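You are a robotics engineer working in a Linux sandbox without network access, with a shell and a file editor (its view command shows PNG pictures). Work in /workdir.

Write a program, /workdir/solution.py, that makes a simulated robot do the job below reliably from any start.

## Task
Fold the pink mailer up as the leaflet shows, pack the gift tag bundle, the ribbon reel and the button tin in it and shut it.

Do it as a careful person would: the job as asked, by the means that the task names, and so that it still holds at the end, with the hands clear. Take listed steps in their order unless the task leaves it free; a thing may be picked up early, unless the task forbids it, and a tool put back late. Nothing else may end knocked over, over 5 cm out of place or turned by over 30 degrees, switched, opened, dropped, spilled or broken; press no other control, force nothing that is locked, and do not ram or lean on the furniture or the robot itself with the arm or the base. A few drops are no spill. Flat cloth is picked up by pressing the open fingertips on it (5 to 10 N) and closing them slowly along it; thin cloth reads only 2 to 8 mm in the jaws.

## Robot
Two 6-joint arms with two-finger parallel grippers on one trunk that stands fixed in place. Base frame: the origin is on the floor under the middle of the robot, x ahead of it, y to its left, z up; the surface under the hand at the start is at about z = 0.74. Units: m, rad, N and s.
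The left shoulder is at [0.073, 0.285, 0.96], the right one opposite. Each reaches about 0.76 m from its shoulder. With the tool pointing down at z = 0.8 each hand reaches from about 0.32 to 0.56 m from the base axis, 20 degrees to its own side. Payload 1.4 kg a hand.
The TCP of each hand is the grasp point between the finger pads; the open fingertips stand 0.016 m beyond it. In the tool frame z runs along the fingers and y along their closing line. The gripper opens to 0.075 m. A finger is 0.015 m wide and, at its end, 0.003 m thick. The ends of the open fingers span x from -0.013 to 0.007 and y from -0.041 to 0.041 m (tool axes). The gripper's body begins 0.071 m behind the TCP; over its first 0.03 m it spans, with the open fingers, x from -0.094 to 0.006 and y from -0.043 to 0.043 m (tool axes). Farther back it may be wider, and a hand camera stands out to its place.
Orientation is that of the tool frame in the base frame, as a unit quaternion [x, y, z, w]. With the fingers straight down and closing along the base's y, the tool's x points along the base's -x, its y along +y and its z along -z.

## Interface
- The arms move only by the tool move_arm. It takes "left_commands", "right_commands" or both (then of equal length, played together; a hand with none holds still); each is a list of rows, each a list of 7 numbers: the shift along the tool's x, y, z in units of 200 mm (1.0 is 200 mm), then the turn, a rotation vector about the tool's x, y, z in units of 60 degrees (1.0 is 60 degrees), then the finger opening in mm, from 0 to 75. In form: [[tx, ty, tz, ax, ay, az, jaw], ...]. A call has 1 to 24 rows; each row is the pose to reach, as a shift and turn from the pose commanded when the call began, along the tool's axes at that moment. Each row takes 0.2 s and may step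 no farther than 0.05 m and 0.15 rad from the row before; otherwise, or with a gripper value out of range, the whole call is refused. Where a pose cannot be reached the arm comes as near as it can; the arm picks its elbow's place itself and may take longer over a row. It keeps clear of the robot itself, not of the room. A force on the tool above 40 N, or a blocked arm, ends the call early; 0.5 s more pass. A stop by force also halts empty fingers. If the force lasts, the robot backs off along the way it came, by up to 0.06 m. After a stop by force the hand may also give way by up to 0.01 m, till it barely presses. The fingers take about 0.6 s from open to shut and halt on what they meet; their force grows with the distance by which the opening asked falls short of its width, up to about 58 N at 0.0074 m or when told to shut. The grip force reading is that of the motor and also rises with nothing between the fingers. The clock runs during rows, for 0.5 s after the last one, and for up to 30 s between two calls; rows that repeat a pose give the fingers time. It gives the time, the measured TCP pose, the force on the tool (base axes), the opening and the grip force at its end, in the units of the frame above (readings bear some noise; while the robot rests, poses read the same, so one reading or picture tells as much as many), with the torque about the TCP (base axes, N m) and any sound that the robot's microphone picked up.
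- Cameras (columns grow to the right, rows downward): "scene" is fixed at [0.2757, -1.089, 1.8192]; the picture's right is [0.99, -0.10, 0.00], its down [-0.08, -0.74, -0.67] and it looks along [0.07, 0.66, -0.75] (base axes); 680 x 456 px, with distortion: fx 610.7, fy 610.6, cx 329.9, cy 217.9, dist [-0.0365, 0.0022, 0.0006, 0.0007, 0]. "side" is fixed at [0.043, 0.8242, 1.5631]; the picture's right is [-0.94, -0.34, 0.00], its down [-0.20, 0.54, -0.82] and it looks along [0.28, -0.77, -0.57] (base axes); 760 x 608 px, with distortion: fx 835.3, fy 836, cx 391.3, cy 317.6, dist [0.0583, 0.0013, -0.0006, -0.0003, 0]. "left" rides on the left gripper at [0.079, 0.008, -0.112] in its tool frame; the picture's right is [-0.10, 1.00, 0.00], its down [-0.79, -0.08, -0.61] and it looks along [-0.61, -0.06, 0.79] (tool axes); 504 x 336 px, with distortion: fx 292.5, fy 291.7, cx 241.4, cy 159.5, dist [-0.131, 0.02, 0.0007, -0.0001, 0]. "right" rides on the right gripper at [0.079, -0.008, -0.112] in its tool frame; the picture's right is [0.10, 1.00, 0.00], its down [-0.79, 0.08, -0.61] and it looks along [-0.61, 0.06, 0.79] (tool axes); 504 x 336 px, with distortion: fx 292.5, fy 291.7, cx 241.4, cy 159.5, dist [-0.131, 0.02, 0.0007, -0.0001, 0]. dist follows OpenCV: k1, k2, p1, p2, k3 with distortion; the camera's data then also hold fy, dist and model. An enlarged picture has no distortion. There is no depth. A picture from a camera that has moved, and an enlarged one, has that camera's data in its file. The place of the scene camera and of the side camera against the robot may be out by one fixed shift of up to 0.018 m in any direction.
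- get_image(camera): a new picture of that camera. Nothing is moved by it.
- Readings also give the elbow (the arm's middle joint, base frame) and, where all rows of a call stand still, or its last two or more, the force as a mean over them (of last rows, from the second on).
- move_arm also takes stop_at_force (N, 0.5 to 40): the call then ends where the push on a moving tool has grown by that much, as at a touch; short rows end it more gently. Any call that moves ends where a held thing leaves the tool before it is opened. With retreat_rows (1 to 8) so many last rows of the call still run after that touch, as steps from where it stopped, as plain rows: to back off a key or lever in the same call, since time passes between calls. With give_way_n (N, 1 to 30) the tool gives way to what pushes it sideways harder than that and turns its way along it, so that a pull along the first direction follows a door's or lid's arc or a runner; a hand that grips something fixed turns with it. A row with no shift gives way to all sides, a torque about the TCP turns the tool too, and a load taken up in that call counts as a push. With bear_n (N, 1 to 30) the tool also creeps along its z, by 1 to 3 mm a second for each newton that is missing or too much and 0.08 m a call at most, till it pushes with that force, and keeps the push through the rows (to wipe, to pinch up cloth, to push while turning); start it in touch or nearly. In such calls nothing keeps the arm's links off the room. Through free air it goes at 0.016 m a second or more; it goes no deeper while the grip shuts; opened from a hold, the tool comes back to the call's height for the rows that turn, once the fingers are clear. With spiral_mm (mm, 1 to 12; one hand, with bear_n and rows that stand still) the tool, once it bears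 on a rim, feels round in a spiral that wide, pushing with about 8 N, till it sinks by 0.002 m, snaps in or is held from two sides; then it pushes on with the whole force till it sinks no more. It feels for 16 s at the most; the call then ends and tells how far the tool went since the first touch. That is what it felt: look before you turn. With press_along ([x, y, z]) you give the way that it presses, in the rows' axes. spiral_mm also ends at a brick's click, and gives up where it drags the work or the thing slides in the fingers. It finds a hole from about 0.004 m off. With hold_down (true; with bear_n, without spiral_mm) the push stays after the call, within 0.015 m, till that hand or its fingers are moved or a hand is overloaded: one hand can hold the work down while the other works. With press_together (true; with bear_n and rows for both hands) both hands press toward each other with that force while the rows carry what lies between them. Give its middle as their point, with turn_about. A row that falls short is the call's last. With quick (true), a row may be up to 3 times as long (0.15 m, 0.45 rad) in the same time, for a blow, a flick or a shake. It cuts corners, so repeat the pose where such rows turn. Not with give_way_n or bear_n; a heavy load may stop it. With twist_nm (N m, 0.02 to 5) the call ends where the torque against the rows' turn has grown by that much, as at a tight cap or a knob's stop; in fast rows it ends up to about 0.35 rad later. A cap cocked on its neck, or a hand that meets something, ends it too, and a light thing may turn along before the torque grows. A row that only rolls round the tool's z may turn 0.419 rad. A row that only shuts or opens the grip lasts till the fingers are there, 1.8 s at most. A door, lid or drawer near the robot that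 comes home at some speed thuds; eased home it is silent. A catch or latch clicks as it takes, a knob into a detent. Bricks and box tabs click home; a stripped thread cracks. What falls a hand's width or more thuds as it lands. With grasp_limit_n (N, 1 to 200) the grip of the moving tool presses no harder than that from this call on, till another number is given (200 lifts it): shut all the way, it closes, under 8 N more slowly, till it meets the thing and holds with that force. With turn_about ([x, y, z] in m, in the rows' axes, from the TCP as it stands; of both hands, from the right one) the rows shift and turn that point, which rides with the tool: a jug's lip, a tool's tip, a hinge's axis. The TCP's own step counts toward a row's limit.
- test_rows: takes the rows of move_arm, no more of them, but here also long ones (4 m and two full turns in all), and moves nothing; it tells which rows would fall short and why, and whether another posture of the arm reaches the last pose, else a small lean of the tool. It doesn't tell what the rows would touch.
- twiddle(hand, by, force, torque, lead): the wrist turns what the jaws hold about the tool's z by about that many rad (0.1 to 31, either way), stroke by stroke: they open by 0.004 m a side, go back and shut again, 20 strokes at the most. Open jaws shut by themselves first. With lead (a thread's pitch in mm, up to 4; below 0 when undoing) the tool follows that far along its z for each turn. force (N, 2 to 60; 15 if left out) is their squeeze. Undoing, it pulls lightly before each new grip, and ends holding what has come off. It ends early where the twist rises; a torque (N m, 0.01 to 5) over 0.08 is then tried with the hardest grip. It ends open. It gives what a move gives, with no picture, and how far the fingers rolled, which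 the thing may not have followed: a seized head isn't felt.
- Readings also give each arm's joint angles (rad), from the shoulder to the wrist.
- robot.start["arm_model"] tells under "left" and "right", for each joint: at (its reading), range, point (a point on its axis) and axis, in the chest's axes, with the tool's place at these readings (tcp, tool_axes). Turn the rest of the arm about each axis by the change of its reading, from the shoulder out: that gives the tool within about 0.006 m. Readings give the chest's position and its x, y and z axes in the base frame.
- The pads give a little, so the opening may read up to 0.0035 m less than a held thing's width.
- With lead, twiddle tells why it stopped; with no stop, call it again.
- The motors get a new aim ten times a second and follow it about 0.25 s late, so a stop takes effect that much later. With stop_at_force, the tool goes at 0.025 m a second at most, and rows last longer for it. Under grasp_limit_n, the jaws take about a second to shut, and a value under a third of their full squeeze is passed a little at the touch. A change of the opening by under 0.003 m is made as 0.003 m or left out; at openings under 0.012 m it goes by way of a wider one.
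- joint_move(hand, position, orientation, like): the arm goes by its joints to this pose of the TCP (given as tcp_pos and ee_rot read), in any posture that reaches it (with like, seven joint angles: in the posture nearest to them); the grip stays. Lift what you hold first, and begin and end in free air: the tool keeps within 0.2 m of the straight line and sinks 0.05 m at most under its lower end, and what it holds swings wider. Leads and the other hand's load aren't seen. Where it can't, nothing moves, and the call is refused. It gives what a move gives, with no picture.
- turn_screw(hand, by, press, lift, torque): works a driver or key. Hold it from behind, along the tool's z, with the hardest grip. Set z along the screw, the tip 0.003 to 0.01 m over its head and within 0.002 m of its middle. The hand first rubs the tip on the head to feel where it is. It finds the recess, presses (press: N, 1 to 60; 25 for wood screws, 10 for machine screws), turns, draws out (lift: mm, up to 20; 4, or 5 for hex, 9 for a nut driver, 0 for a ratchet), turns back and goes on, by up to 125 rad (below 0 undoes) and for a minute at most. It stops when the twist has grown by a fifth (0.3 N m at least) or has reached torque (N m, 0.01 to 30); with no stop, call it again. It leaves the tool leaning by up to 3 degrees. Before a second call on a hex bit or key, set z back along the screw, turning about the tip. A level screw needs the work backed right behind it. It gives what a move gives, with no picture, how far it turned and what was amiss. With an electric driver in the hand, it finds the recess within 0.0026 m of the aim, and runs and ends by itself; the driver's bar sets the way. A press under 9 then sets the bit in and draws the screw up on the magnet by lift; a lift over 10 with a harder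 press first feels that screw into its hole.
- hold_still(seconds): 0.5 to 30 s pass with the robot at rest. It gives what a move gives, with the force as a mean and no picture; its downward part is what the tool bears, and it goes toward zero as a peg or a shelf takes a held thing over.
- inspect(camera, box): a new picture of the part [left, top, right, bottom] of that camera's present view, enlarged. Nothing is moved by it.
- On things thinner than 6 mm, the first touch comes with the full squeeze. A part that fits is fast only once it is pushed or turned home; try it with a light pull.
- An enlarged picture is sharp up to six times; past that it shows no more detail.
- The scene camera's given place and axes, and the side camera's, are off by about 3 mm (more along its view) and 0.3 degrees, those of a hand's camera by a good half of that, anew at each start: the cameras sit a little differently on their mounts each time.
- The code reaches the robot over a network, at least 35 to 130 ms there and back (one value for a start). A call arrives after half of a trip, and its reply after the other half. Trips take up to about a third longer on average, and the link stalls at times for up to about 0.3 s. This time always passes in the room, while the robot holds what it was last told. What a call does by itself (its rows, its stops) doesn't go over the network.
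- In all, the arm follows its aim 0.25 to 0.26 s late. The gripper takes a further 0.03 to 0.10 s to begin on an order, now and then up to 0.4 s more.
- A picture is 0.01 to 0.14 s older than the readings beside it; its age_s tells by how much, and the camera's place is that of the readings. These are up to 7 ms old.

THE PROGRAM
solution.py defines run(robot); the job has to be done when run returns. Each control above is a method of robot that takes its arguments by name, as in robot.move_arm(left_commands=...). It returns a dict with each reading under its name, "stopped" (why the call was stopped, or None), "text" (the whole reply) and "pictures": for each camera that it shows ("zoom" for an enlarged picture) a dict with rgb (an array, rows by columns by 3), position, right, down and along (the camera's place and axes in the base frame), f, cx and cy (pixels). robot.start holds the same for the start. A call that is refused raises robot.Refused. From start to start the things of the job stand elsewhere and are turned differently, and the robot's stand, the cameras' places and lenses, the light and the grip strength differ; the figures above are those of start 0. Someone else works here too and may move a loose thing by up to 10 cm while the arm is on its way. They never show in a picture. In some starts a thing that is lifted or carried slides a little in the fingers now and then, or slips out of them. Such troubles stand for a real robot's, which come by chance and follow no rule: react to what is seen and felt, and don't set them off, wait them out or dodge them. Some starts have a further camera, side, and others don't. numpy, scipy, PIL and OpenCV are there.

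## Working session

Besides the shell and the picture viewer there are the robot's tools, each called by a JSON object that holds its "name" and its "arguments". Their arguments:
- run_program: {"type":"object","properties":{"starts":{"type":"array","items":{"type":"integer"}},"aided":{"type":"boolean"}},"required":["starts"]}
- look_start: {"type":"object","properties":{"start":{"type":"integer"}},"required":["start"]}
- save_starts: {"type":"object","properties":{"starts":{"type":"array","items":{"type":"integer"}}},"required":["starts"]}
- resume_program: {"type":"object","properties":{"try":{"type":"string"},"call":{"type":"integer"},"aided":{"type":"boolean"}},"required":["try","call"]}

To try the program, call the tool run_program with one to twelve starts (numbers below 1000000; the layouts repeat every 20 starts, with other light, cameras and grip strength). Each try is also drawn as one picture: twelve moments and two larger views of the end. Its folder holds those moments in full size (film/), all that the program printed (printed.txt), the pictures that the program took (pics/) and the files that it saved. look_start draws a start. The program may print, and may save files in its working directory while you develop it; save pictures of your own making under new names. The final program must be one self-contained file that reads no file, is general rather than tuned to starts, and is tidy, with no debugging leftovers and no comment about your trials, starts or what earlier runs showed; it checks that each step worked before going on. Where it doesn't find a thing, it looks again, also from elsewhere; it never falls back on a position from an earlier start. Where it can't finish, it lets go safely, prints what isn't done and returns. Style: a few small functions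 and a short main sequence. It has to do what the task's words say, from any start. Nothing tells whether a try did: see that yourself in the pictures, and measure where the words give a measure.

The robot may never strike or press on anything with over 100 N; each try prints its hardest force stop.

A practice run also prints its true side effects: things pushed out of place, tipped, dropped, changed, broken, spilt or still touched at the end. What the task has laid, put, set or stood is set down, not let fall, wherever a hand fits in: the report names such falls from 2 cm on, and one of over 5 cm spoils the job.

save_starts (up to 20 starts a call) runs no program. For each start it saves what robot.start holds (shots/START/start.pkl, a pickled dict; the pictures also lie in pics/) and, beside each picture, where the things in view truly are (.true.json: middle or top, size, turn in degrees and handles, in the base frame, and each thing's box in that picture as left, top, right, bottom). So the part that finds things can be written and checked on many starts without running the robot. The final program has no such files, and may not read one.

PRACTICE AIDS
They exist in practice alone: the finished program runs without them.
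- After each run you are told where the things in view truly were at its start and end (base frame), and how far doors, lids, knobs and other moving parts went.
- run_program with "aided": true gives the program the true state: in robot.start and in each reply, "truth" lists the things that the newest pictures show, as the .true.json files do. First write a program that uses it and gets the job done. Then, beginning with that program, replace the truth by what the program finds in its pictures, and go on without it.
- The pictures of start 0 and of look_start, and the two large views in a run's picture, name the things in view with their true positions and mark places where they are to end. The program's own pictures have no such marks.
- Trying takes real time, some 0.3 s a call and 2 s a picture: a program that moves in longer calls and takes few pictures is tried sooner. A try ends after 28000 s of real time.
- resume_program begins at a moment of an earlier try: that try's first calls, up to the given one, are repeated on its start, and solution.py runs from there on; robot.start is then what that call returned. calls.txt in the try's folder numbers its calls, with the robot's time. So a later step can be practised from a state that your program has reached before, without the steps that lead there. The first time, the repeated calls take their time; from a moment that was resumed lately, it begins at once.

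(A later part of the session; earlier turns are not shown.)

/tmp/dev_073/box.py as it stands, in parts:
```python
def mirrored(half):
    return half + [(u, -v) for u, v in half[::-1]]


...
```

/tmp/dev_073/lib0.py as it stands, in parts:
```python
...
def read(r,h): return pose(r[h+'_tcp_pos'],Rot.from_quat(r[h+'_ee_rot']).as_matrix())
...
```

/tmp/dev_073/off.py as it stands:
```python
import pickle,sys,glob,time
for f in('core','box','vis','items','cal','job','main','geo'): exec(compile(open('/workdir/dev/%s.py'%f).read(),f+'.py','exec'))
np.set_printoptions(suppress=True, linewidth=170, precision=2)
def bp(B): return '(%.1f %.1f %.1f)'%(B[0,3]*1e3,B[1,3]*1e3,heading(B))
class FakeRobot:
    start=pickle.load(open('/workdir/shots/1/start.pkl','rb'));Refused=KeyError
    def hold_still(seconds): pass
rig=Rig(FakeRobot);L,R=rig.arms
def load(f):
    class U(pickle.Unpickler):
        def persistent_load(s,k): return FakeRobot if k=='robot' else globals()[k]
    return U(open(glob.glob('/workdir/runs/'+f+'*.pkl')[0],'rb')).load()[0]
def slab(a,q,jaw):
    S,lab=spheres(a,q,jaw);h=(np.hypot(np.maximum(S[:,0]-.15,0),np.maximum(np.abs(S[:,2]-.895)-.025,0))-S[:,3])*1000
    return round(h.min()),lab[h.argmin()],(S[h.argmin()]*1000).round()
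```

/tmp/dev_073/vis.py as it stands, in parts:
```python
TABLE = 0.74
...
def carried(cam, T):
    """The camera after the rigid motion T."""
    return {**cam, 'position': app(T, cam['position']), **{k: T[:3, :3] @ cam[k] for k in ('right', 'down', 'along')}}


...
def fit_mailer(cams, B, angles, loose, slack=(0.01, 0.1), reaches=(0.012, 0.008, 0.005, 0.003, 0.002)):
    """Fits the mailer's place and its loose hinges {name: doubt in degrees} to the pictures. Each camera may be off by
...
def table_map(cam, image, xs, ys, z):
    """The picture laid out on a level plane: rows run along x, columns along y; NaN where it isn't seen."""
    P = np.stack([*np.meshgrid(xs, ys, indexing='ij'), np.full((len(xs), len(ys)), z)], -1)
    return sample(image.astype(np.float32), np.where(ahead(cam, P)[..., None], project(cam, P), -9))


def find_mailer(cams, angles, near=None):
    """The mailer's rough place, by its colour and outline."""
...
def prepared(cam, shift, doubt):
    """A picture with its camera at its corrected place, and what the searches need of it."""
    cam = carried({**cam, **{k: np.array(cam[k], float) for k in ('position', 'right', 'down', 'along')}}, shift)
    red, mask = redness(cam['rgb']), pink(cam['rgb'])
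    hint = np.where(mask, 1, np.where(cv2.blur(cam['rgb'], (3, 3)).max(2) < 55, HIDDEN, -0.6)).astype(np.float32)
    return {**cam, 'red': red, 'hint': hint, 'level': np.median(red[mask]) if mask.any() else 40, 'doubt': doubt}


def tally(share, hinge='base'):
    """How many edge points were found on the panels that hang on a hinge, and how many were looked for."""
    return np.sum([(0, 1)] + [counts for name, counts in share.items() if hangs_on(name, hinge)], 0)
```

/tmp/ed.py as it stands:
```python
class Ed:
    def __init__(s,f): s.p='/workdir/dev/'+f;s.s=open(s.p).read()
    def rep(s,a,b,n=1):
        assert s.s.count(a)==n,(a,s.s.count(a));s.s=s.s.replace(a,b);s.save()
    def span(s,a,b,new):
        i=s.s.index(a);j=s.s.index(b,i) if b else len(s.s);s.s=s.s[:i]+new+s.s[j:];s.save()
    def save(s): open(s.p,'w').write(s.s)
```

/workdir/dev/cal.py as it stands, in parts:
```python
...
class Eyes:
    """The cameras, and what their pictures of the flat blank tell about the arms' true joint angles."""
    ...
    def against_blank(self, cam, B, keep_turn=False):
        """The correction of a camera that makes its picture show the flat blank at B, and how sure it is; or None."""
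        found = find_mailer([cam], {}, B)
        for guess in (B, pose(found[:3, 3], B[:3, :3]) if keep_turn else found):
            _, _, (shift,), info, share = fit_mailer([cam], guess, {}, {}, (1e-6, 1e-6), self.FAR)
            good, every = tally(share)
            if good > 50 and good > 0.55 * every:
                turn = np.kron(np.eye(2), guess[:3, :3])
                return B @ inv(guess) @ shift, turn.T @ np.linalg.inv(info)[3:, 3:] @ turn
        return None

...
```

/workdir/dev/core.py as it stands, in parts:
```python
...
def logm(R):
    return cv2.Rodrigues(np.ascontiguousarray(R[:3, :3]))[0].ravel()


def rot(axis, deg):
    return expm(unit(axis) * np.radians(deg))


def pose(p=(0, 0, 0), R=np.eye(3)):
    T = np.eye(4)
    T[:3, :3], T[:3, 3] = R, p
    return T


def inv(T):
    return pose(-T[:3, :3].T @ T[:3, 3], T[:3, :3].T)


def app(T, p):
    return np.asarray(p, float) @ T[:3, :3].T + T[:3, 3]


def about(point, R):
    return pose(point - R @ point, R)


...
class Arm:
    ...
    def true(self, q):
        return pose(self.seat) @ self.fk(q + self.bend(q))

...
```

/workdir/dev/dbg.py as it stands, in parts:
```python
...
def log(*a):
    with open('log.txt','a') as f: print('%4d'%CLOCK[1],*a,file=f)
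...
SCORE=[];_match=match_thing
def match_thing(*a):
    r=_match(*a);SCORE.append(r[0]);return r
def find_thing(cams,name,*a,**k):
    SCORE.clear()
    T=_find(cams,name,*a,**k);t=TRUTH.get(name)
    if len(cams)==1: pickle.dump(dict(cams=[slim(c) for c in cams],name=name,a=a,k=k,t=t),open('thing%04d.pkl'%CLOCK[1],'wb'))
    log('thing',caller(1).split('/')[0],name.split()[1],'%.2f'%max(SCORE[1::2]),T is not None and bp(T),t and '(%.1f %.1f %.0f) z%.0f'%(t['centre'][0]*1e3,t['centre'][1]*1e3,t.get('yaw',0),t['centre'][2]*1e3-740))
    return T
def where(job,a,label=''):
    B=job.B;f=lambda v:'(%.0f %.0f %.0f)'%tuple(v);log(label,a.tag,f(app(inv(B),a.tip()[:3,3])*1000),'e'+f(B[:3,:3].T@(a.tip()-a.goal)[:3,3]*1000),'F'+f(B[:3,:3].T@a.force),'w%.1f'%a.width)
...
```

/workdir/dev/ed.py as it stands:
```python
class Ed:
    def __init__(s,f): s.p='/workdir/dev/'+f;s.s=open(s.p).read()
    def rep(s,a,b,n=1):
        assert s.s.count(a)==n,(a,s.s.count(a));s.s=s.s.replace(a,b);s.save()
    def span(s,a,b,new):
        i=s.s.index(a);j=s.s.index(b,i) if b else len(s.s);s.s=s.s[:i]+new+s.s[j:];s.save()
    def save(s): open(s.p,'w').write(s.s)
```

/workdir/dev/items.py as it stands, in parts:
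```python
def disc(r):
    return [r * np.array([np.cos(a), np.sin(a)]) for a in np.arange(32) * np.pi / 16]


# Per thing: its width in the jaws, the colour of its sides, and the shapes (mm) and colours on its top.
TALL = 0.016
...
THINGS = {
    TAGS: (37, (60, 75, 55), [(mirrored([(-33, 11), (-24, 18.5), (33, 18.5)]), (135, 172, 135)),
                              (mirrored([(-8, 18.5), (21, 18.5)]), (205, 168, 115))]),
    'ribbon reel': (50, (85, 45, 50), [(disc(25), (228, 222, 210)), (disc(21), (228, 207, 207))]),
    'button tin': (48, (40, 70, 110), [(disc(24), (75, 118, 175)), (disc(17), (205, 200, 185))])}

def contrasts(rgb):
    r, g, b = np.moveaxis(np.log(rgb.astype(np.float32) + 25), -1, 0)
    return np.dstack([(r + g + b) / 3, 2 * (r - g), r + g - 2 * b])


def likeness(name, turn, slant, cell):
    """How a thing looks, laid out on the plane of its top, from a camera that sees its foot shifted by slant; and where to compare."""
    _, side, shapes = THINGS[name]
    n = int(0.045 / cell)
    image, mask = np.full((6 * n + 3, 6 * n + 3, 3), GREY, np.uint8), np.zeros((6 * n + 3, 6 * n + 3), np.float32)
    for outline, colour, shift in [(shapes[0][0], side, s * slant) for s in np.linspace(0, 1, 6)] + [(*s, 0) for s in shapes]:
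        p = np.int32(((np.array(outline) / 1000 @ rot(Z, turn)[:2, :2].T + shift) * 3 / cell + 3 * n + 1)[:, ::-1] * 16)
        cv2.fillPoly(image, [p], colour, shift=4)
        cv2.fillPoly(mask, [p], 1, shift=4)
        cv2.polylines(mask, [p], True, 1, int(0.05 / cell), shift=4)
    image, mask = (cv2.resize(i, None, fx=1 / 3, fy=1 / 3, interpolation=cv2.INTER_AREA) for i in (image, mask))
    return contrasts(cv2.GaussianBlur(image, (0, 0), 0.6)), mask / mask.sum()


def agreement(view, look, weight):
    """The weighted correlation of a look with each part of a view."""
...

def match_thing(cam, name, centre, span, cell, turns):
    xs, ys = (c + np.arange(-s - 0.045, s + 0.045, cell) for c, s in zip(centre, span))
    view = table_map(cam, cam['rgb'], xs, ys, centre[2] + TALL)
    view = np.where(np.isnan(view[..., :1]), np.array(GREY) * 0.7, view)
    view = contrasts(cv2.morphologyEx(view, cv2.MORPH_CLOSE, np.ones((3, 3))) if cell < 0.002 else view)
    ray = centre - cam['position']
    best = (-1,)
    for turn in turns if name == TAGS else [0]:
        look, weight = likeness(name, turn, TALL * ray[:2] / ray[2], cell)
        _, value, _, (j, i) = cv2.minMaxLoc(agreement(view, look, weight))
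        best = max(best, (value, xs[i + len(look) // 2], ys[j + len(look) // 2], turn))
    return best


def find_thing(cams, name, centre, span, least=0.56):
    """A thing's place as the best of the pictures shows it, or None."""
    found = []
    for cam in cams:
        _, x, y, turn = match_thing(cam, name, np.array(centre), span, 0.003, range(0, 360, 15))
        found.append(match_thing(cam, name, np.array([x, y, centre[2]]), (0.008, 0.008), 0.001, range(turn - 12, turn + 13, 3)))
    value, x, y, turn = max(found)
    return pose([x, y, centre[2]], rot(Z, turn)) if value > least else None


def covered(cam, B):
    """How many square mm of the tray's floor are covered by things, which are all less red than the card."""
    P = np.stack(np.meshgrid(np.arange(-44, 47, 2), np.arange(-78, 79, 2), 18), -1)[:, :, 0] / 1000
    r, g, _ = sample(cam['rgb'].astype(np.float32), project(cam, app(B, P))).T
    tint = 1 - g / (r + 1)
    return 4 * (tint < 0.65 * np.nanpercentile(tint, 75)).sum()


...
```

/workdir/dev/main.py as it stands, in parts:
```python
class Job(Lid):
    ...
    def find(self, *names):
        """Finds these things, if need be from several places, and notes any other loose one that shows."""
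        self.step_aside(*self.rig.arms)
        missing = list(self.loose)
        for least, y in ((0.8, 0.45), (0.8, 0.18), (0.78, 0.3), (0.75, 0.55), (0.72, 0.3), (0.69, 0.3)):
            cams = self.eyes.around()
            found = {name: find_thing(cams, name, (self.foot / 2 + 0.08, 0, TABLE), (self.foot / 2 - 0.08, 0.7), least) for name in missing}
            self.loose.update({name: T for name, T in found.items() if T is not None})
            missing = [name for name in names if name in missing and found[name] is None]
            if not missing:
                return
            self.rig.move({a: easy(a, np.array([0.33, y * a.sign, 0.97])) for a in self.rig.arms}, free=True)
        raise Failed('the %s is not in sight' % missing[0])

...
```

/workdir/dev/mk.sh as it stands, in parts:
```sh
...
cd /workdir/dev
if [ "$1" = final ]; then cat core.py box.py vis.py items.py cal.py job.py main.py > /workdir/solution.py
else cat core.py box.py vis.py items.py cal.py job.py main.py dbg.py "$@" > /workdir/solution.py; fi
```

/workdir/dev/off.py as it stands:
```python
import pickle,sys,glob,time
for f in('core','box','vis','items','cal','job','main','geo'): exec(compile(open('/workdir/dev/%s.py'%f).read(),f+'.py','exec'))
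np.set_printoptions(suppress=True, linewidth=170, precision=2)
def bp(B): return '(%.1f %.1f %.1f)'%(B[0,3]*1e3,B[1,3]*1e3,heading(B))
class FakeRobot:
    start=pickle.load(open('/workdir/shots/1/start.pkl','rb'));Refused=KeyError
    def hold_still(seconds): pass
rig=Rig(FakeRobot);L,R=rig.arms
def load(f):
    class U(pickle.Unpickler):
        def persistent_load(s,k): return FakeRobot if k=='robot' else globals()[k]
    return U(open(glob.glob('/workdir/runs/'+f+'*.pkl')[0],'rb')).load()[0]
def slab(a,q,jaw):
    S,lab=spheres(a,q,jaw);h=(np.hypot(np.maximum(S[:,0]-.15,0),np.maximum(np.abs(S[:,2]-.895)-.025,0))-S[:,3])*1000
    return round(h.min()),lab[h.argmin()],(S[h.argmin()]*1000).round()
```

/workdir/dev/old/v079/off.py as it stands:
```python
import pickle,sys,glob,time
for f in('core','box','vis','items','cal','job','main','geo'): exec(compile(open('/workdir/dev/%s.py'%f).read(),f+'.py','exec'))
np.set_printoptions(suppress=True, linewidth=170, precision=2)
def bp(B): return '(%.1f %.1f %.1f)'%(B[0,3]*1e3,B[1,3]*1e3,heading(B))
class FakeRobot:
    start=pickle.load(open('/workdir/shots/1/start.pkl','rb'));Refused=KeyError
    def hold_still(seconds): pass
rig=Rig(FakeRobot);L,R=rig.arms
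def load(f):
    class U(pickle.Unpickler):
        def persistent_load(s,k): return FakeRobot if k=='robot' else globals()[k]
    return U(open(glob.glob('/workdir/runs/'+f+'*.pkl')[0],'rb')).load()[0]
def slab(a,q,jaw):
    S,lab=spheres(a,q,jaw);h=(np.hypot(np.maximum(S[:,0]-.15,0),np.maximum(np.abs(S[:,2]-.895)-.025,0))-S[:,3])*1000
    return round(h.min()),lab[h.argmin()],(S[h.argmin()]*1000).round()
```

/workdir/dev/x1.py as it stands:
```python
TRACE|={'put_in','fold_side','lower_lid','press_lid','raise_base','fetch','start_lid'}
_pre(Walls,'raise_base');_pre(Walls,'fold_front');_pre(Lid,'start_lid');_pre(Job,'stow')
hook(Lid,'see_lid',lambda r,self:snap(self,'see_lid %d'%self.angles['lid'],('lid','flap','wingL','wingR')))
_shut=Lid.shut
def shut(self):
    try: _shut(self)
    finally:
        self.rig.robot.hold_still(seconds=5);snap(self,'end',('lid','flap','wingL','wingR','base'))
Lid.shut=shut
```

View /tmp/m.png

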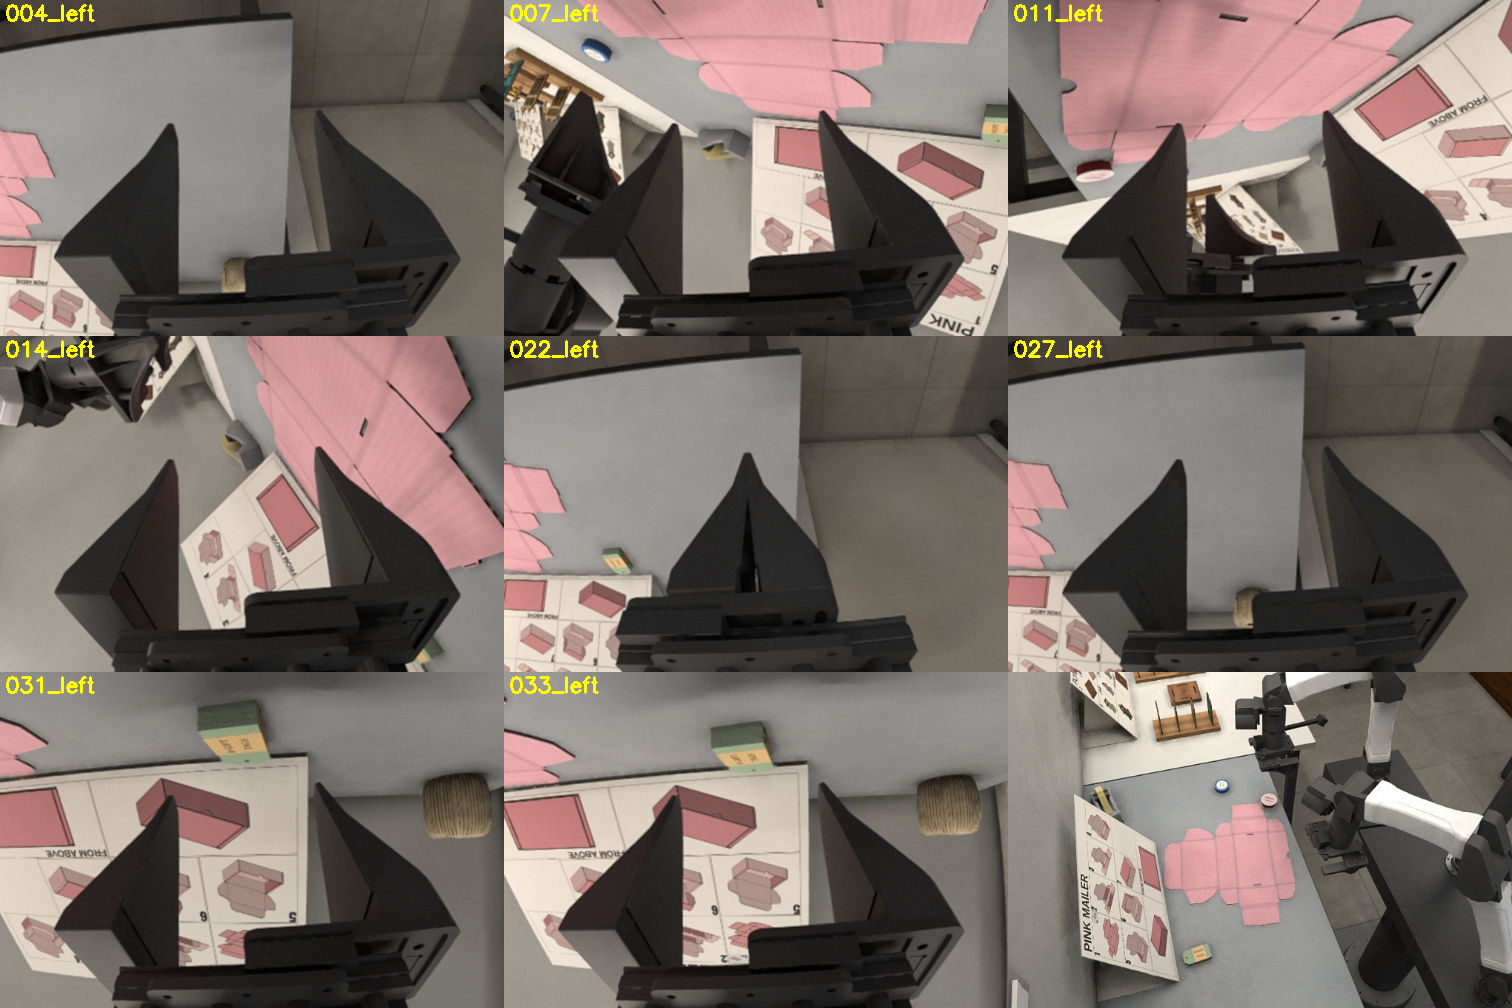

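```bash
cd /workdir/dev; cat > t1.py <<'E'
exec(open('/workdir/dev/off.py').read())
import json
def pic(run,n):
    c=json.load(open('/workdir/runs/%s/pics/%s.json'%(run,n)));c['rgb']=cv2.imread('/workdir/runs/%s/pics/%s.png'%(run,n))[...,::-1].copy();return c
B=pose([.4302,-.2237,TABLE],rot(Z,-7.9))
for n in('007_left','011_left','014_left'):
    c=pic('088_start147',n)
    if n=='007_left': print({k:v for k,v in c.items() if k!='rgb'})
    cam=prepared(c,np.eye(4),(0.015,0.06))
    print(n,bp(find_mailer([cam],{},B)))
    for tilt in(0,3,-3,6,-6):
        T=about(cam['position'],rot(cam['right'],tilt));t=time.time()
        _,_,(shift,),info,share=fit_mailer([carried(cam,T)],B,{},{},(1e-6,1e-6),Eyes.FAR);S=shift@T
        print('  ',tilt,tally(share),((app(S,cam['position'])-cam['position'])*1000).round(),np.degrees(np.array([cam['right'],cam['down'],cam['along']])@logm(S)).round(1),'%.2f'%(time.time()-t))
E
python3 t1.py
```

```text
{'position': [0.2919, -0.0385, 0.9224], 'right': [0.5049, 0.8173, -0.2775], 'down': [0.3469, 0.1023, 0.9323], 'along': [0.7905, -0.567, -0.2319], 'f': 292.5, 'cx': 241.4, 'cy': 159.5, 'fy': 291.7, 'dist': [-0.131, 0.02, 0.0007, -0.0001, 0], 'model': 'radial', 'age_s': 0.017}
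007_left (416.2 -185.7 -9.9)
   0 [226 255] [-16.  -3.   2.] [-2.8  0.3 -1.6] 0.07
   3 [227 255] [-16.  -3.   2.] [-2.8  0.3 -1.6] 0.07
   -3 [226 255] [-16.  -3.   2.] [-2.8  0.3 -1.6] 0.07
   6 [ 37 273] [ 8. -4. -5.] [ 6.8  1.9 -3.2] 0.07
   -6 [226 256] [-16.  -3.   1.] [-2.9  0.2 -1.6] 0.07
011_left (424.2 -173.7 -9.9)
   0 [261 309] [-22.  -4.   0.] [-2.2  2.6 -0.6] 0.06
   3 [ 45 299] [-12.  12.   3.] [ 3.3  0.8 -0.5] 0.07
   -3 [260 310] [-22.  -4.   0.] [-2.2  2.6 -0.6] 0.07
   6 [ 43 293] [-10.   9.  10.] [ 4.7  0.4 -0.7] 0.07
   -6 [260 310] [-22.  -4.   0.] [-2.2  2.6 -0.6] 0.06
014_left (376.2 -149.7 -23.9)
   0 [141 215] [-19.   2.   6.] [-1.7 -1.8 -0.6] 0.06
   3 [ 48 216] [-15.  -4.  11.] [-0.9  1.   0.4] 0.06
   -3 [105 206] [-11.  -7.  -4.] [-4.7 -1.  -0.6] 0.06
   6 [ 52 223] [-11.   3.  17.] [ 1.8  1.1 -1.3] 0.06
   -6 [100 204] [-11.  -8.  -5.] [-4.9 -1.  -0.6] 0.06
```

```bash
cd /workdir/dev; cat > e1.py <<'E'
from ed import Ed
j=Ed('cal.py')
j.span("        for guess in (B, pose(found","            good, every",'''        for guess, tilt in ((B, 0), (pose(found[:3, 3], B[:3, :3]) if keep_turn else found, 0), (B, -4), (B, 4)):
            T = about(cam['position'], rot(cam['right'], tilt))
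            _, _, (shift,), info, share = fit_mailer([carried(cam, T)], guess, {}, {}, (1e-6, 1e-6), self.FAR)
''')
j.rep("B @ inv(guess) @ shift, turn","B @ inv(guess) @ shift @ T, turn")
E
python3 e1.py; cat > bench.py <<'E'
exec(open('/workdir/dev/off.py').read())
import json
def fat(c): return {**c,'rgb':cv2.imdecode(c['jpg'],1)}
def sights():
    for f in sorted(glob.glob('/workdir/runs/08[48]*/thing*.pkl')):
        d=pickle.load(open(f,'rb'))
        if d['t']: yield f.split('start')[1][:3]+'h',d['name'],fat(d['cams'][0]),np.array(d['t']['centre'])
def shots():
    for s in sorted(os.listdir('/workdir/shots'),key=int):
        st=pickle.load(open('/workdir/shots/%s/start.pkl'%s,'rb'))
        for k,c in st['pictures'].items():
            for t in json.load(open('/workdir/shots/%s/pics/000_%s.true.json'%(s,k))):
                if t['name'] in THINGS: yield s+k[:2],t['name'],prepared(c,np.eye(4),None),np.array(t['centre'])
import os
E
cat > t1.py <<'E'
exec(open('/workdir/dev/bench.py').read())
print(open('/workdir/shots/1/pics/000_scene.true.json').read()[:400])
for want in THINGS:
    rows=[]
    for lab,name,cam,c in list(sights())[::3]+list(shots())[:150]:
        if name==want and len(rows)<36:
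            xs,ys=(c[i]+np.arange(-.06,.06,.001) for i in(0,1))
            im=np.nan_to_num(table_map(cam,cam['rgb'],xs,ys,TABLE+TALL)).astype(np.uint8)
            im=np.ascontiguousarray(im[::-1,::-1]);cv2.putText(im,lab,(0,10),0,.35,(255,255,0));rows.append(im[:120,:120])
    while len(rows)%12: rows.append(rows[0]*0)
    M=np.vstack([np.hstack(rows[i:i+12]) for i in range(0,len(rows),12)]);cv2.imwrite('/tmp/m%s.png'%want[0],M[...,::-1])
cv2.imwrite('/tmp/m.png',np.vstack([cv2.imread('/tmp/m%s.png'%k) for k in 'grb']))
E
python3 t1.py
```

```text
{"time_s": 0.0, "things": [{"name": "pink mailer", "centre": [0.405, -0.036, 0.741], "size": [0.186, 0.103, 0.003], "yaw": -103.0, "tilt": 0, "foot_top_z": [0.74, 0.743], "box": [326, 240, 425, 306]}, {"name": "gift tag bundle", "centre": [0.417, 0.226, 0.748], "size": [0.067, 0.037, 0.016], "yaw": -166.0, "tilt": 0, "foot_top_z": [0.74, 0.756], "box": [279, 334, 321, 361]}, {"name": "pink mailer Traceback (most recent call last):
  File "/workdir/dev/t1.py", line 5, in <module>
    for lab,name,cam,c in list(sights())[::3]+list(shots())[:150]:
                                              ~~~~^^^^^^^^^
  File "<string>", line 13, in shots
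TypeError: string indices must be integers, not 'str'
```

View /tmp/m.png

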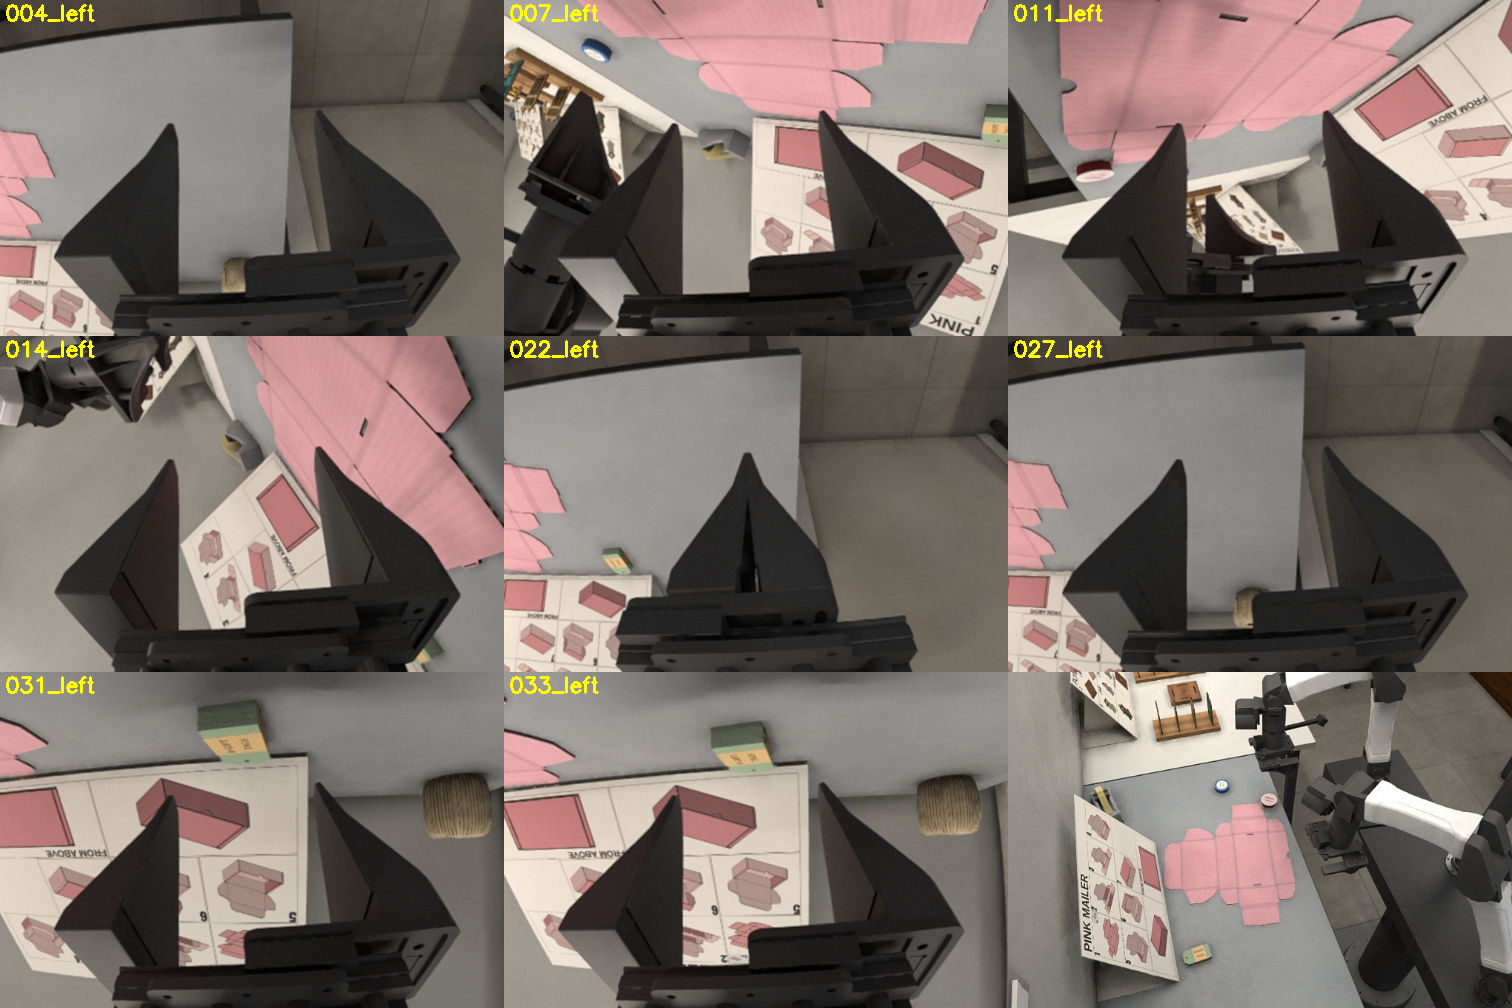

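```bash
cd /workdir/dev; sed -i "s/true.json'%(s,k))):/true.json'%(s,k)))['things']:/" bench.py; python3 t1.py | head -1 | cut -c1-10 && echo ok
```

```text
{"time_s":
ok
```

```bash
cd /workdir/dev; python3 t1.py > /dev/null; ls -la /tmp/m.png
```

```text
-rw-r--r-- 1 agent agent 1777811 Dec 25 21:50 /tmp/m.png
```

View /tmp/m.png

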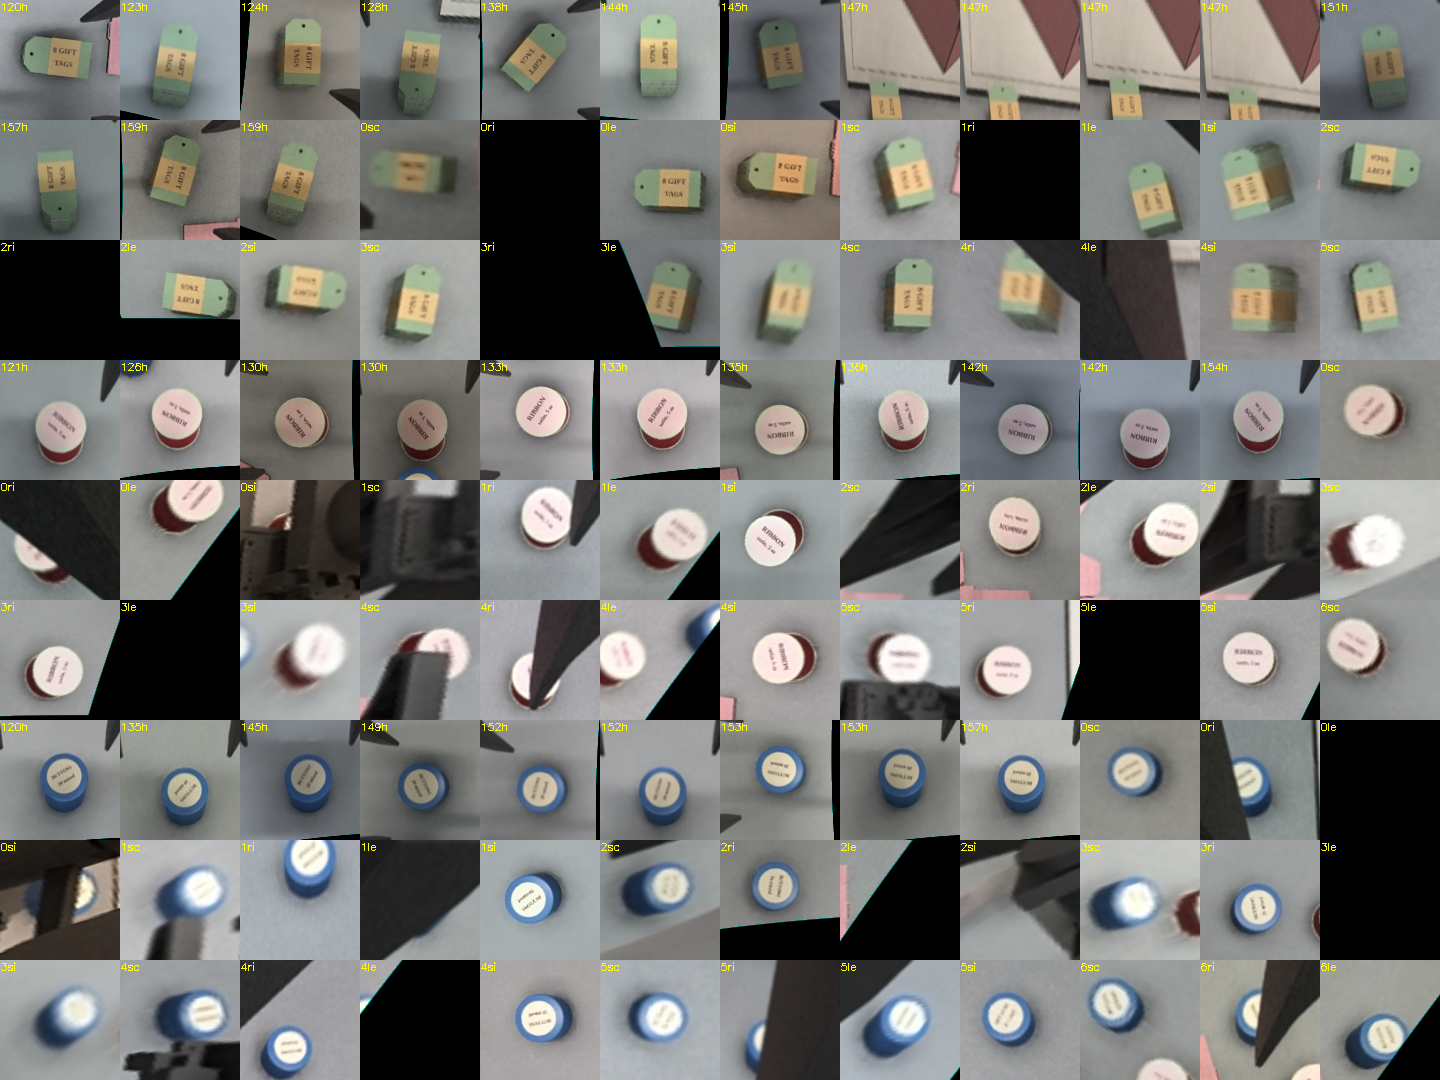

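```bash
cd /workdir/dev; cat > e1.py <<'E'
from ed import Ed
j=Ed('items.py')
j.span("# Per thing:","\n\ndef contrasts",'''# Per thing: its width in the jaws, and its parts from the foot up: outline (mm), colour, and from which depth to which (0 is the top, 8 the foot).
TALL = 0.016
GREY = (140, 142, 145)
TAGS = 'gift tag bundle'
LABEL, BAND = mirrored([(-33, 11), (-24, 18.5), (33, 18.5)]), mirrored([(-8, 18.5), (21, 18.5)])
THINGS = {
    TAGS: (37, [(LABEL, (65, 85, 60), 8, 1), (BAND, (100, 72, 40), 8, 1), (LABEL, (135, 172, 135), 0, 0), (BAND, (210, 168, 105), 0, 0)]),
    'ribbon reel': (50, [(disc(25), (130, 125, 115), 8, 8), (disc(22.5), (100, 35, 40), 7, 1), (disc(25), (215, 212, 200), 1, 0), (disc(21), (228, 198, 198), 0, 0)]),
    'button tin': (48, [(disc(24), (40, 70, 110), 8, 1), (disc(24), (70, 118, 178), 0, 0), (disc(17), (205, 200, 185), 0, 0)])}
''')
j.span("def likeness","    image, mask = (cv2.resize",'''def likeness(name, turn, ray, cell):
    """How a thing looks, laid out on the plane of its top, from a camera that sees its foot at the end of this ray; and where to compare."""
    n = int(0.055 / cell)
    image, mask = np.full((6 * n + 3, 6 * n + 3, 3), GREY, np.uint8), np.zeros((6 * n + 3, 6 * n + 3), np.float32)
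    for outline, colour, depth in [(o, c, d) for d in range(8, -1, -1) for o, c, low, high in THINGS[name][1] if low >= d >= high]:
        p = np.array(outline) / 1000 @ rot(Z, turn)[:2, :2].T
        p = p + (p + ray[:2]) * depth / 8 * TALL / ray[2]
        p = np.int32((p * 3 / cell + 3 * n + 1)[:, ::-1] * 16)
        cv2.fillPoly(image, [p], colour, shift=4)
        cv2.fillPoly(mask, [p], 1, shift=4)
        cv2.polylines(mask, [p], True, 1, int(0.05 / cell), shift=4)
''')
j.span("def match_thing","def covered",'''def match_thing(cam, name, centre, span, cell, turns, count=1):
    """The spots round centre that look most like a thing: agreement, x, y and turn."""
    xs, ys = (c + np.arange(-s - 0.055, s + 0.055, cell) for c, s in zip(centre, span))
    view = table_map(cam, cam['rgb'], xs, ys, TABLE + TALL)
    view = np.where(np.isnan(view[..., :1]), np.array(GREY) * 0.7, view)
    view = contrasts(cv2.morphologyEx(view, cv2.MORPH_CLOSE, np.ones((3, 3))) if cell < 0.002 else view)
    turns, n = turns if name == TAGS else [0], int(0.055 / cell)
    scores = np.array([agreement(view, *likeness(name, turn, centre - cam['position'], cell)) for turn in turns])
    spots = []
    for _ in range(count):
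        k, i, j = np.unravel_index(scores.argmax(), scores.shape)
        spots.append((scores[k, i, j], xs[i + n], ys[j + n], turns[k]))
        scores[:, max(0, i - n // 2):i + n // 2, max(0, j - n // 2):j + n // 2] = -1
    return spots


def find_thing(cams, name, centre, span, least=0.6):
    """A thing's place as the best of the pictures shows it, or None."""
    found = []
    for cam in cams:
        for _, x, y, turn in match_thing(cam, name, np.array(centre), span, 0.003, range(0, 360, 15), 1 + 4 * (span[1] > 0.1)):
            found += match_thing(cam, name, np.array([x, y, TABLE]), (0.01, 0.01), 0.001, range(turn - 12, turn + 13, 3))
    value, x, y, turn = max(found)
    return pose([x, y, TABLE], rot(Z, turn)) if value > least else None


''')
E
python3 e1.py; grep -n "THINGS\[" *.py | grep -v "^t1\|^e1"; cat > t1.py <<'E'
exec(open('/workdir/dev/bench.py').read())
names=sys.argv[1:]
res={}
for lab,name,cam,c in sights():
    if name[0] in names:
        (_,x,y,t),=match_thing(cam,name,np.r_[c[:2],TABLE],(.05,.05),0.003,range(0,360,15))
        v=match_thing(cam,name,np.array([x,y,TABLE]),(.01,.01),0.001,range(t-12,t+13,3))[0][0];res.setdefault(name+' sight',[]).append(round(float(v),2))
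for k,v in res.items(): print(k,sorted(v))
res={};t0=time.time();n=0
for lab,name,cam,c in shots():
    if name[0] in names and int(lab[:-2])%1==0:
        n+=1;found=[]
        for _,x,y,t in match_thing(cam,name,np.array([.42,0,TABLE]),(.26,.7),0.003,range(0,360,15),5):
            found+=match_thing(cam,name,np.array([x,y,TABLE]),(.01,.01),0.001,range(t-12,t+13,3))
        near=[np.hypot(f[1]-c[0],f[2]-c[1])<(.06 if lab[-2:] in('le','ri') else .04) for f in found]
        res.setdefault((name,'hand' if lab[-2:] in('le','ri') else 'fixed'),[]).append((max([0]+[f[0] for f,k in zip(found,near) if k]),max([(0,)]+[(f[0],lab,round(f[1]*1e3),round(f[2]*1e3)) for f,k in zip(found,near) if not k])))
for k,v in res.items():
    print(k,'true',np.sort([x[0] for x in v if x[0]>0]).round(2).tolist());print('  false',[(round(float(x[0]),2),*x[1:]) for x in sorted((x[1] for x in v),reverse=True)[:6]])
print((time.time()-t0)/n)
E
(python3 t1.py r b > /tmp/a.txt & python3 t1.py g > /tmp/b.txt; wait); cat /tmp/a.txt /tmp/b.txt
```

```text
dry.py:63:def fetch(s,a,n,t): print('fetch',n,t);s.thing=THINGS[n][0];_fetch(s,a,n,t);WORLD[n]=pose([*t,TABLE])
dry.py:66:    s.thing=THINGS[n][0];T=WORLD[n];_stow(s,n,v)
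items.py:27:    for outline, colour, depth in [(o, c, d) for d in range(8, -1, -1) for o, c, low, high in THINGS[name][1] if low >= d >= high]:
main.py:121:        rig, T, width = self.rig, self.loose[name], THINGS[name][0]
main.py:145:        rig, width, v = self.rig, THINGS[name][0], 40
ribbon reel sight [0.87, 0.88, 0.88, 0.88, 0.88, 0.88, 0.89, 0.89, 0.89, 0.89, 0.89, 0.9, 0.9, 0.9, 0.9, 0.9, 0.9, 0.9, 0.91, 0.91, 0.91, 0.91, 0.91, 0.92, 0.92, 0.92, 0.92, 0.92, 0.93, 0.93]
button tin sight [0.87, 0.91, 0.91, 0.91, 0.92, 0.92, 0.92, 0.93, 0.93, 0.93, 0.93, 0.93, 0.93, 0.93, 0.93, 0.94, 0.94, 0.94, 0.94, 0.94, 0.94, 0.94, 0.94, 0.94, 0.94, 0.94, 0.95]
('ribbon reel', 'fixed') true [0.36000001430511475, 0.49000000953674316, 0.5199999809265137, 0.5400000214576721, 0.6000000238418579, 0.6200000047683716, 0.6399999856948853, 0.6600000262260437, 0.7099999785423279, 0.7200000286102295, 0.7599999904632568, 0.7900000214576721, 0.8199999928474426, 0.8299999833106995, 0.8299999833106995, 0.8299999833106995, 0.8399999737739563, 0.8399999737739563, 0.8399999737739563, 0.8500000238418579, 0.8500000238418579, 0.8500000238418579, 0.8500000238418579, 0.8600000143051147, 0.8600000143051147, 0.8700000047683716, 0.8700000047683716, 0.8700000047683716, 0.8700000047683716, 0.8799999952316284, 0.8799999952316284, 0.8799999952316284, 0.8799999952316284, 0.8799999952316284, 0.8899999856948853, 0.8899999856948853, 0.8899999856948853, 0.8899999856948853, 0.8899999856948853, 0.8999999761581421, 0.8999999761581421, 0.8999999761581421, 0.8999999761581421, 0.8999999761581421, 0.8999999761581421, 0.9100000262260437, 0.9100000262260437, 0.9100000262260437, 0.9100000262260437, 0.9100000262260437, 0.9100000262260437, 0.9100000262260437, 0.9200000166893005, 0.9200000166893005, 0.9200000166893005, 0.9200000166893005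, 0.9200000166893005, 0.9200000166893005, 0.9300000071525574, 0.9300000071525574, 0.9300000071525574, 0.9300000071525574, 0.9300000071525574]
  false [(0.58, '5sc', 492, 127), (0.57, '14si', 504, 191), (0.57, '33si', 526, 317), (0.56, '34sc', 508, 196), (0.55, '20sc', 409, 592), (0.55, '17sc', 631, 210)]
('button tin', 'fixed') true [0.2800000011920929, 0.4000000059604645, 0.4099999964237213, 0.4300000071525574, 0.5, 0.6200000047683716, 0.6399999856948853, 0.7400000095367432, 0.7599999904632568, 0.7799999713897705, 0.7799999713897705, 0.7799999713897705, 0.7799999713897705, 0.7799999713897705, 0.7900000214576721, 0.7900000214576721, 0.800000011920929, 0.800000011920929, 0.8100000023841858, 0.8100000023841858, 0.8100000023841858, 0.8199999928474426, 0.8199999928474426, 0.8199999928474426, 0.8299999833106995, 0.8299999833106995, 0.8299999833106995, 0.8299999833106995, 0.8399999737739563, 0.8399999737739563, 0.8500000238418579, 0.8500000238418579, 0.8500000238418579, 0.8500000238418579, 0.8500000238418579, 0.8500000238418579, 0.8500000238418579, 0.8600000143051147, 0.8600000143051147, 0.8600000143051147, 0.8600000143051147, 0.8600000143051147, 0.8700000047683716, 0.8799999952316284, 0.8799999952316284, 0.8799999952316284, 0.8799999952316284, 0.8899999856948853, 0.8899999856948853, 0.8999999761581421, 0.8999999761581421, 0.9100000262260437, 0.9100000262260437, 0.9100000262260437, 0.9100000262260437, 0.9100000262260437, 0.9100000262260437, 0.9100000262260437, 0.9200000166893005, 0.9200000166893005, 0.9200000166893005, 0.9200000166893005, 0.9300000071525574, 0.949999988079071, 0.949999988079071]
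  false [(0.47, '38sc', 297, -705), (0.44, '11sc', 452, -707), (0.37, '14sc', 253, -461), (0.35, '18si', 418, -17), (0.35, '26si', 483, -186), (0.35, '7si', 345, -360)]
('ribbon reel', 'hand') true [0.05000000074505806, 0.12999999523162842, 0.20000000298023224, 0.3100000023841858, 0.44999998807907104, 0.5299999713897705, 0.5299999713897705, 0.699999988079071, 0.699999988079071, 0.7400000095367432, 0.75, 0.75, 0.7699999809265137, 0.7900000214576721, 0.8100000023841858, 0.8100000023841858, 0.8299999833106995, 0.8299999833106995, 0.8299999833106995, 0.8500000238418579, 0.8600000143051147, 0.8799999952316284, 0.8799999952316284, 0.8799999952316284, 0.8899999856948853, 0.8899999856948853, 0.8899999856948853, 0.8899999856948853, 0.8899999856948853, 0.8899999856948853, 0.9100000262260437, 0.9200000166893005, 0.9200000166893005, 0.9200000166893005, 0.9399999976158142]
  false [(0.49, '39ri', 465, 273), (0.49, '19ri', 466, 273), (0.47, '15le', 456, 301), (0.46, '6ri', 357, 60), (0.46, '32le', 318, 81), (0.46, '8le', 298, 72)]
('button tin', 'hand') true [0.05999999865889549, 0.07999999821186066, 0.09000000357627869, 0.10000000149011612, 0.11999999731779099, 0.14000000059604645, 0.1599999964237213, 0.1899999976158142, 0.4699999988079071, 0.49000000953674316, 0.550000011920929, 0.6000000238418579, 0.6100000143051147, 0.6200000047683716, 0.6399999856948853, 0.6499999761581421, 0.6600000262260437, 0.6700000166893005, 0.6800000071525574, 0.7099999785423279, 0.7200000286102295, 0.75, 0.7799999713897705, 0.7799999713897705, 0.7799999713897705, 0.800000011920929, 0.8199999928474426, 0.8399999737739563, 0.8399999737739563, 0.8399999737739563, 0.8500000238418579, 0.8500000238418579, 0.8500000238418579, 0.8600000143051147, 0.8600000143051147, 0.8600000143051147, 0.8600000143051147, 0.8700000047683716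, 0.8700000047683716, 0.8700000047683716, 0.8799999952316284, 0.8799999952316284, 0.8799999952316284, 0.8799999952316284, 0.8899999856948853, 0.8999999761581421, 0.9100000262260437, 0.9100000262260437, 0.9100000262260437, 0.9200000166893005]
  false [(0.35, '0ri', 434, -205), (0.35, '26le', 584, -95), (0.34, '14le', 670, -105), (0.34, '21ri', 483, -243), (0.34, '28le', 485, 116), (0.34, '15ri', 467, -21)]
0.08007550463080407
gift tag bundle sight [0.59, 0.6, 0.6, 0.6, 0.6, 0.6, 0.61, 0.61, 0.61, 0.62, 0.62, 0.62, 0.63, 0.63, 0.82, 0.84, 0.85, 0.86, 0.86, 0.86, 0.87, 0.87, 0.87, 0.87, 0.87, 0.87, 0.87, 0.87, 0.87, 0.87, 0.88, 0.88, 0.88, 0.89, 0.89, 0.9, 0.9, 0.9, 0.9, 0.9, 0.9, 0.91, 0.92, 0.92, 0.93, 0.93, 0.93, 0.94]
('gift tag bundle', 'fixed') true [0.49000000953674316, 0.8399999737739563, 0.8600000143051147, 0.8600000143051147, 0.8700000047683716, 0.8700000047683716, 0.8700000047683716, 0.8700000047683716, 0.8700000047683716, 0.8700000047683716, 0.8700000047683716, 0.8700000047683716, 0.8700000047683716, 0.8700000047683716, 0.8700000047683716, 0.8799999952316284, 0.8799999952316284, 0.8799999952316284, 0.8799999952316284, 0.8799999952316284, 0.8799999952316284, 0.8799999952316284, 0.8799999952316284, 0.8799999952316284, 0.8799999952316284, 0.8799999952316284, 0.8799999952316284, 0.8799999952316284, 0.8799999952316284, 0.8799999952316284, 0.8799999952316284, 0.8799999952316284, 0.8899999856948853, 0.8899999856948853, 0.8899999856948853, 0.8899999856948853, 0.8899999856948853, 0.8899999856948853, 0.8899999856948853, 0.8899999856948853, 0.8899999856948853, 0.8899999856948853, 0.8899999856948853, 0.8899999856948853, 0.8899999856948853, 0.8899999856948853, 0.8899999856948853, 0.8899999856948853, 0.8899999856948853, 0.8899999856948853, 0.8999999761581421, 0.8999999761581421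, 0.8999999761581421, 0.8999999761581421, 0.8999999761581421, 0.8999999761581421, 0.8999999761581421, 0.8999999761581421, 0.8999999761581421, 0.8999999761581421, 0.8999999761581421, 0.8999999761581421, 0.8999999761581421, 0.8999999761581421, 0.8999999761581421, 0.8999999761581421, 0.9100000262260437, 0.9100000262260437, 0.9100000262260437, 0.9100000262260437, 0.9100000262260437, 0.9100000262260437, 0.9200000166893005, 0.9200000166893005, 0.9200000166893005, 0.9200000166893005, 0.9300000071525574]
  false [(0.7, '18si', 336, 339), (0.58, '9sc', 561, -676), (0.57, '31si', 653, -139), (0.55, '38sc', 666, 390), (0.55, '25si', 609, -351), (0.55, '10si', 608, -115)]
('gift tag bundle', 'hand') true [0.4099999964237213, 0.5099999904632568, 0.5099999904632568, 0.5600000023841858, 0.5799999833106995, 0.6000000238418579, 0.6000000238418579, 0.6100000143051147, 0.6200000047683716, 0.6399999856948853, 0.6499999761581421, 0.6700000166893005, 0.6800000071525574, 0.6800000071525574, 0.7300000190734863, 0.7300000190734863, 0.7799999713897705, 0.7900000214576721, 0.8500000238418579, 0.8600000143051147, 0.8700000047683716, 0.8799999952316284, 0.8899999856948853, 0.8999999761581421, 0.8999999761581421, 0.8999999761581421, 0.8999999761581421, 0.9100000262260437, 0.9100000262260437, 0.9100000262260437, 0.9100000262260437, 0.9200000166893005, 0.9200000166893005, 0.9200000166893005, 0.9200000166893005, 0.9300000071525574, 0.9300000071525574, 0.9399999976158142]
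  false [(0.84, '24ri', 645, 153), (0.8, '27ri', 563, -87), (0.7, '14ri', 539, 147), (0.55, '38ri', 621, 304), (0.55, '18ri', 677, 376), (0.53, '15ri', 446, -165)]
0.6955598756670952
```

```bash
cd /workdir/dev; ls ../runs/*/pics/000_scene.png | wc -l; ls ../runs/*/pics/000_side.png | wc -l; cat > e1.py <<'E'
from ed import Ed
j=Ed('items.py');j.rep("least=0.6)","least=0.56)")
j=Ed('main.py');j.rep("((0.8, 0.45), (0.8, 0.18), (0.78, 0.3), (0.75, 0.55), (0.72, 0.3), (0.69, 0.3))","((0.78, 0.45), (0.78, 0.18), (0.75, 0.3), (0.72, 0.55), (0.68, 0.3), (0.64, 0.3))")
j=Ed('dbg.py');j.rep("r=_match(*a);SCORE.append(r[0]);return r","r=_match(*a);SCORE.extend([r[0][0]]*(a[4]<.002));return r");j.rep("max(SCORE[1::2])","max(SCORE)")
E
python3 e1.py; cat > x5.py <<'E'
_ei=Eyes.__init__
def ei(self,rig):
    _ei(self,rig)
    if int(1e4*abs(rig.robot.start['right_tcp_pos'][0]))%2: del self.fixed['side'],self.shift['side'];log('NO SIDE')
Eyes.__init__=ei
E
./mk.sh x1.py x5.py; python3 dry.py 0.554 2>&1 | cut -c1-200 | grep "fold_front\|rows\|Error"
```

```text
105
105
fold_front/pinch           boxleaf=-1()
fold_front/bend            table=-7(Rrail)
fold_front/stand_by        boxleaf=6()
rows 2685.5 -> 537.1 s
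```

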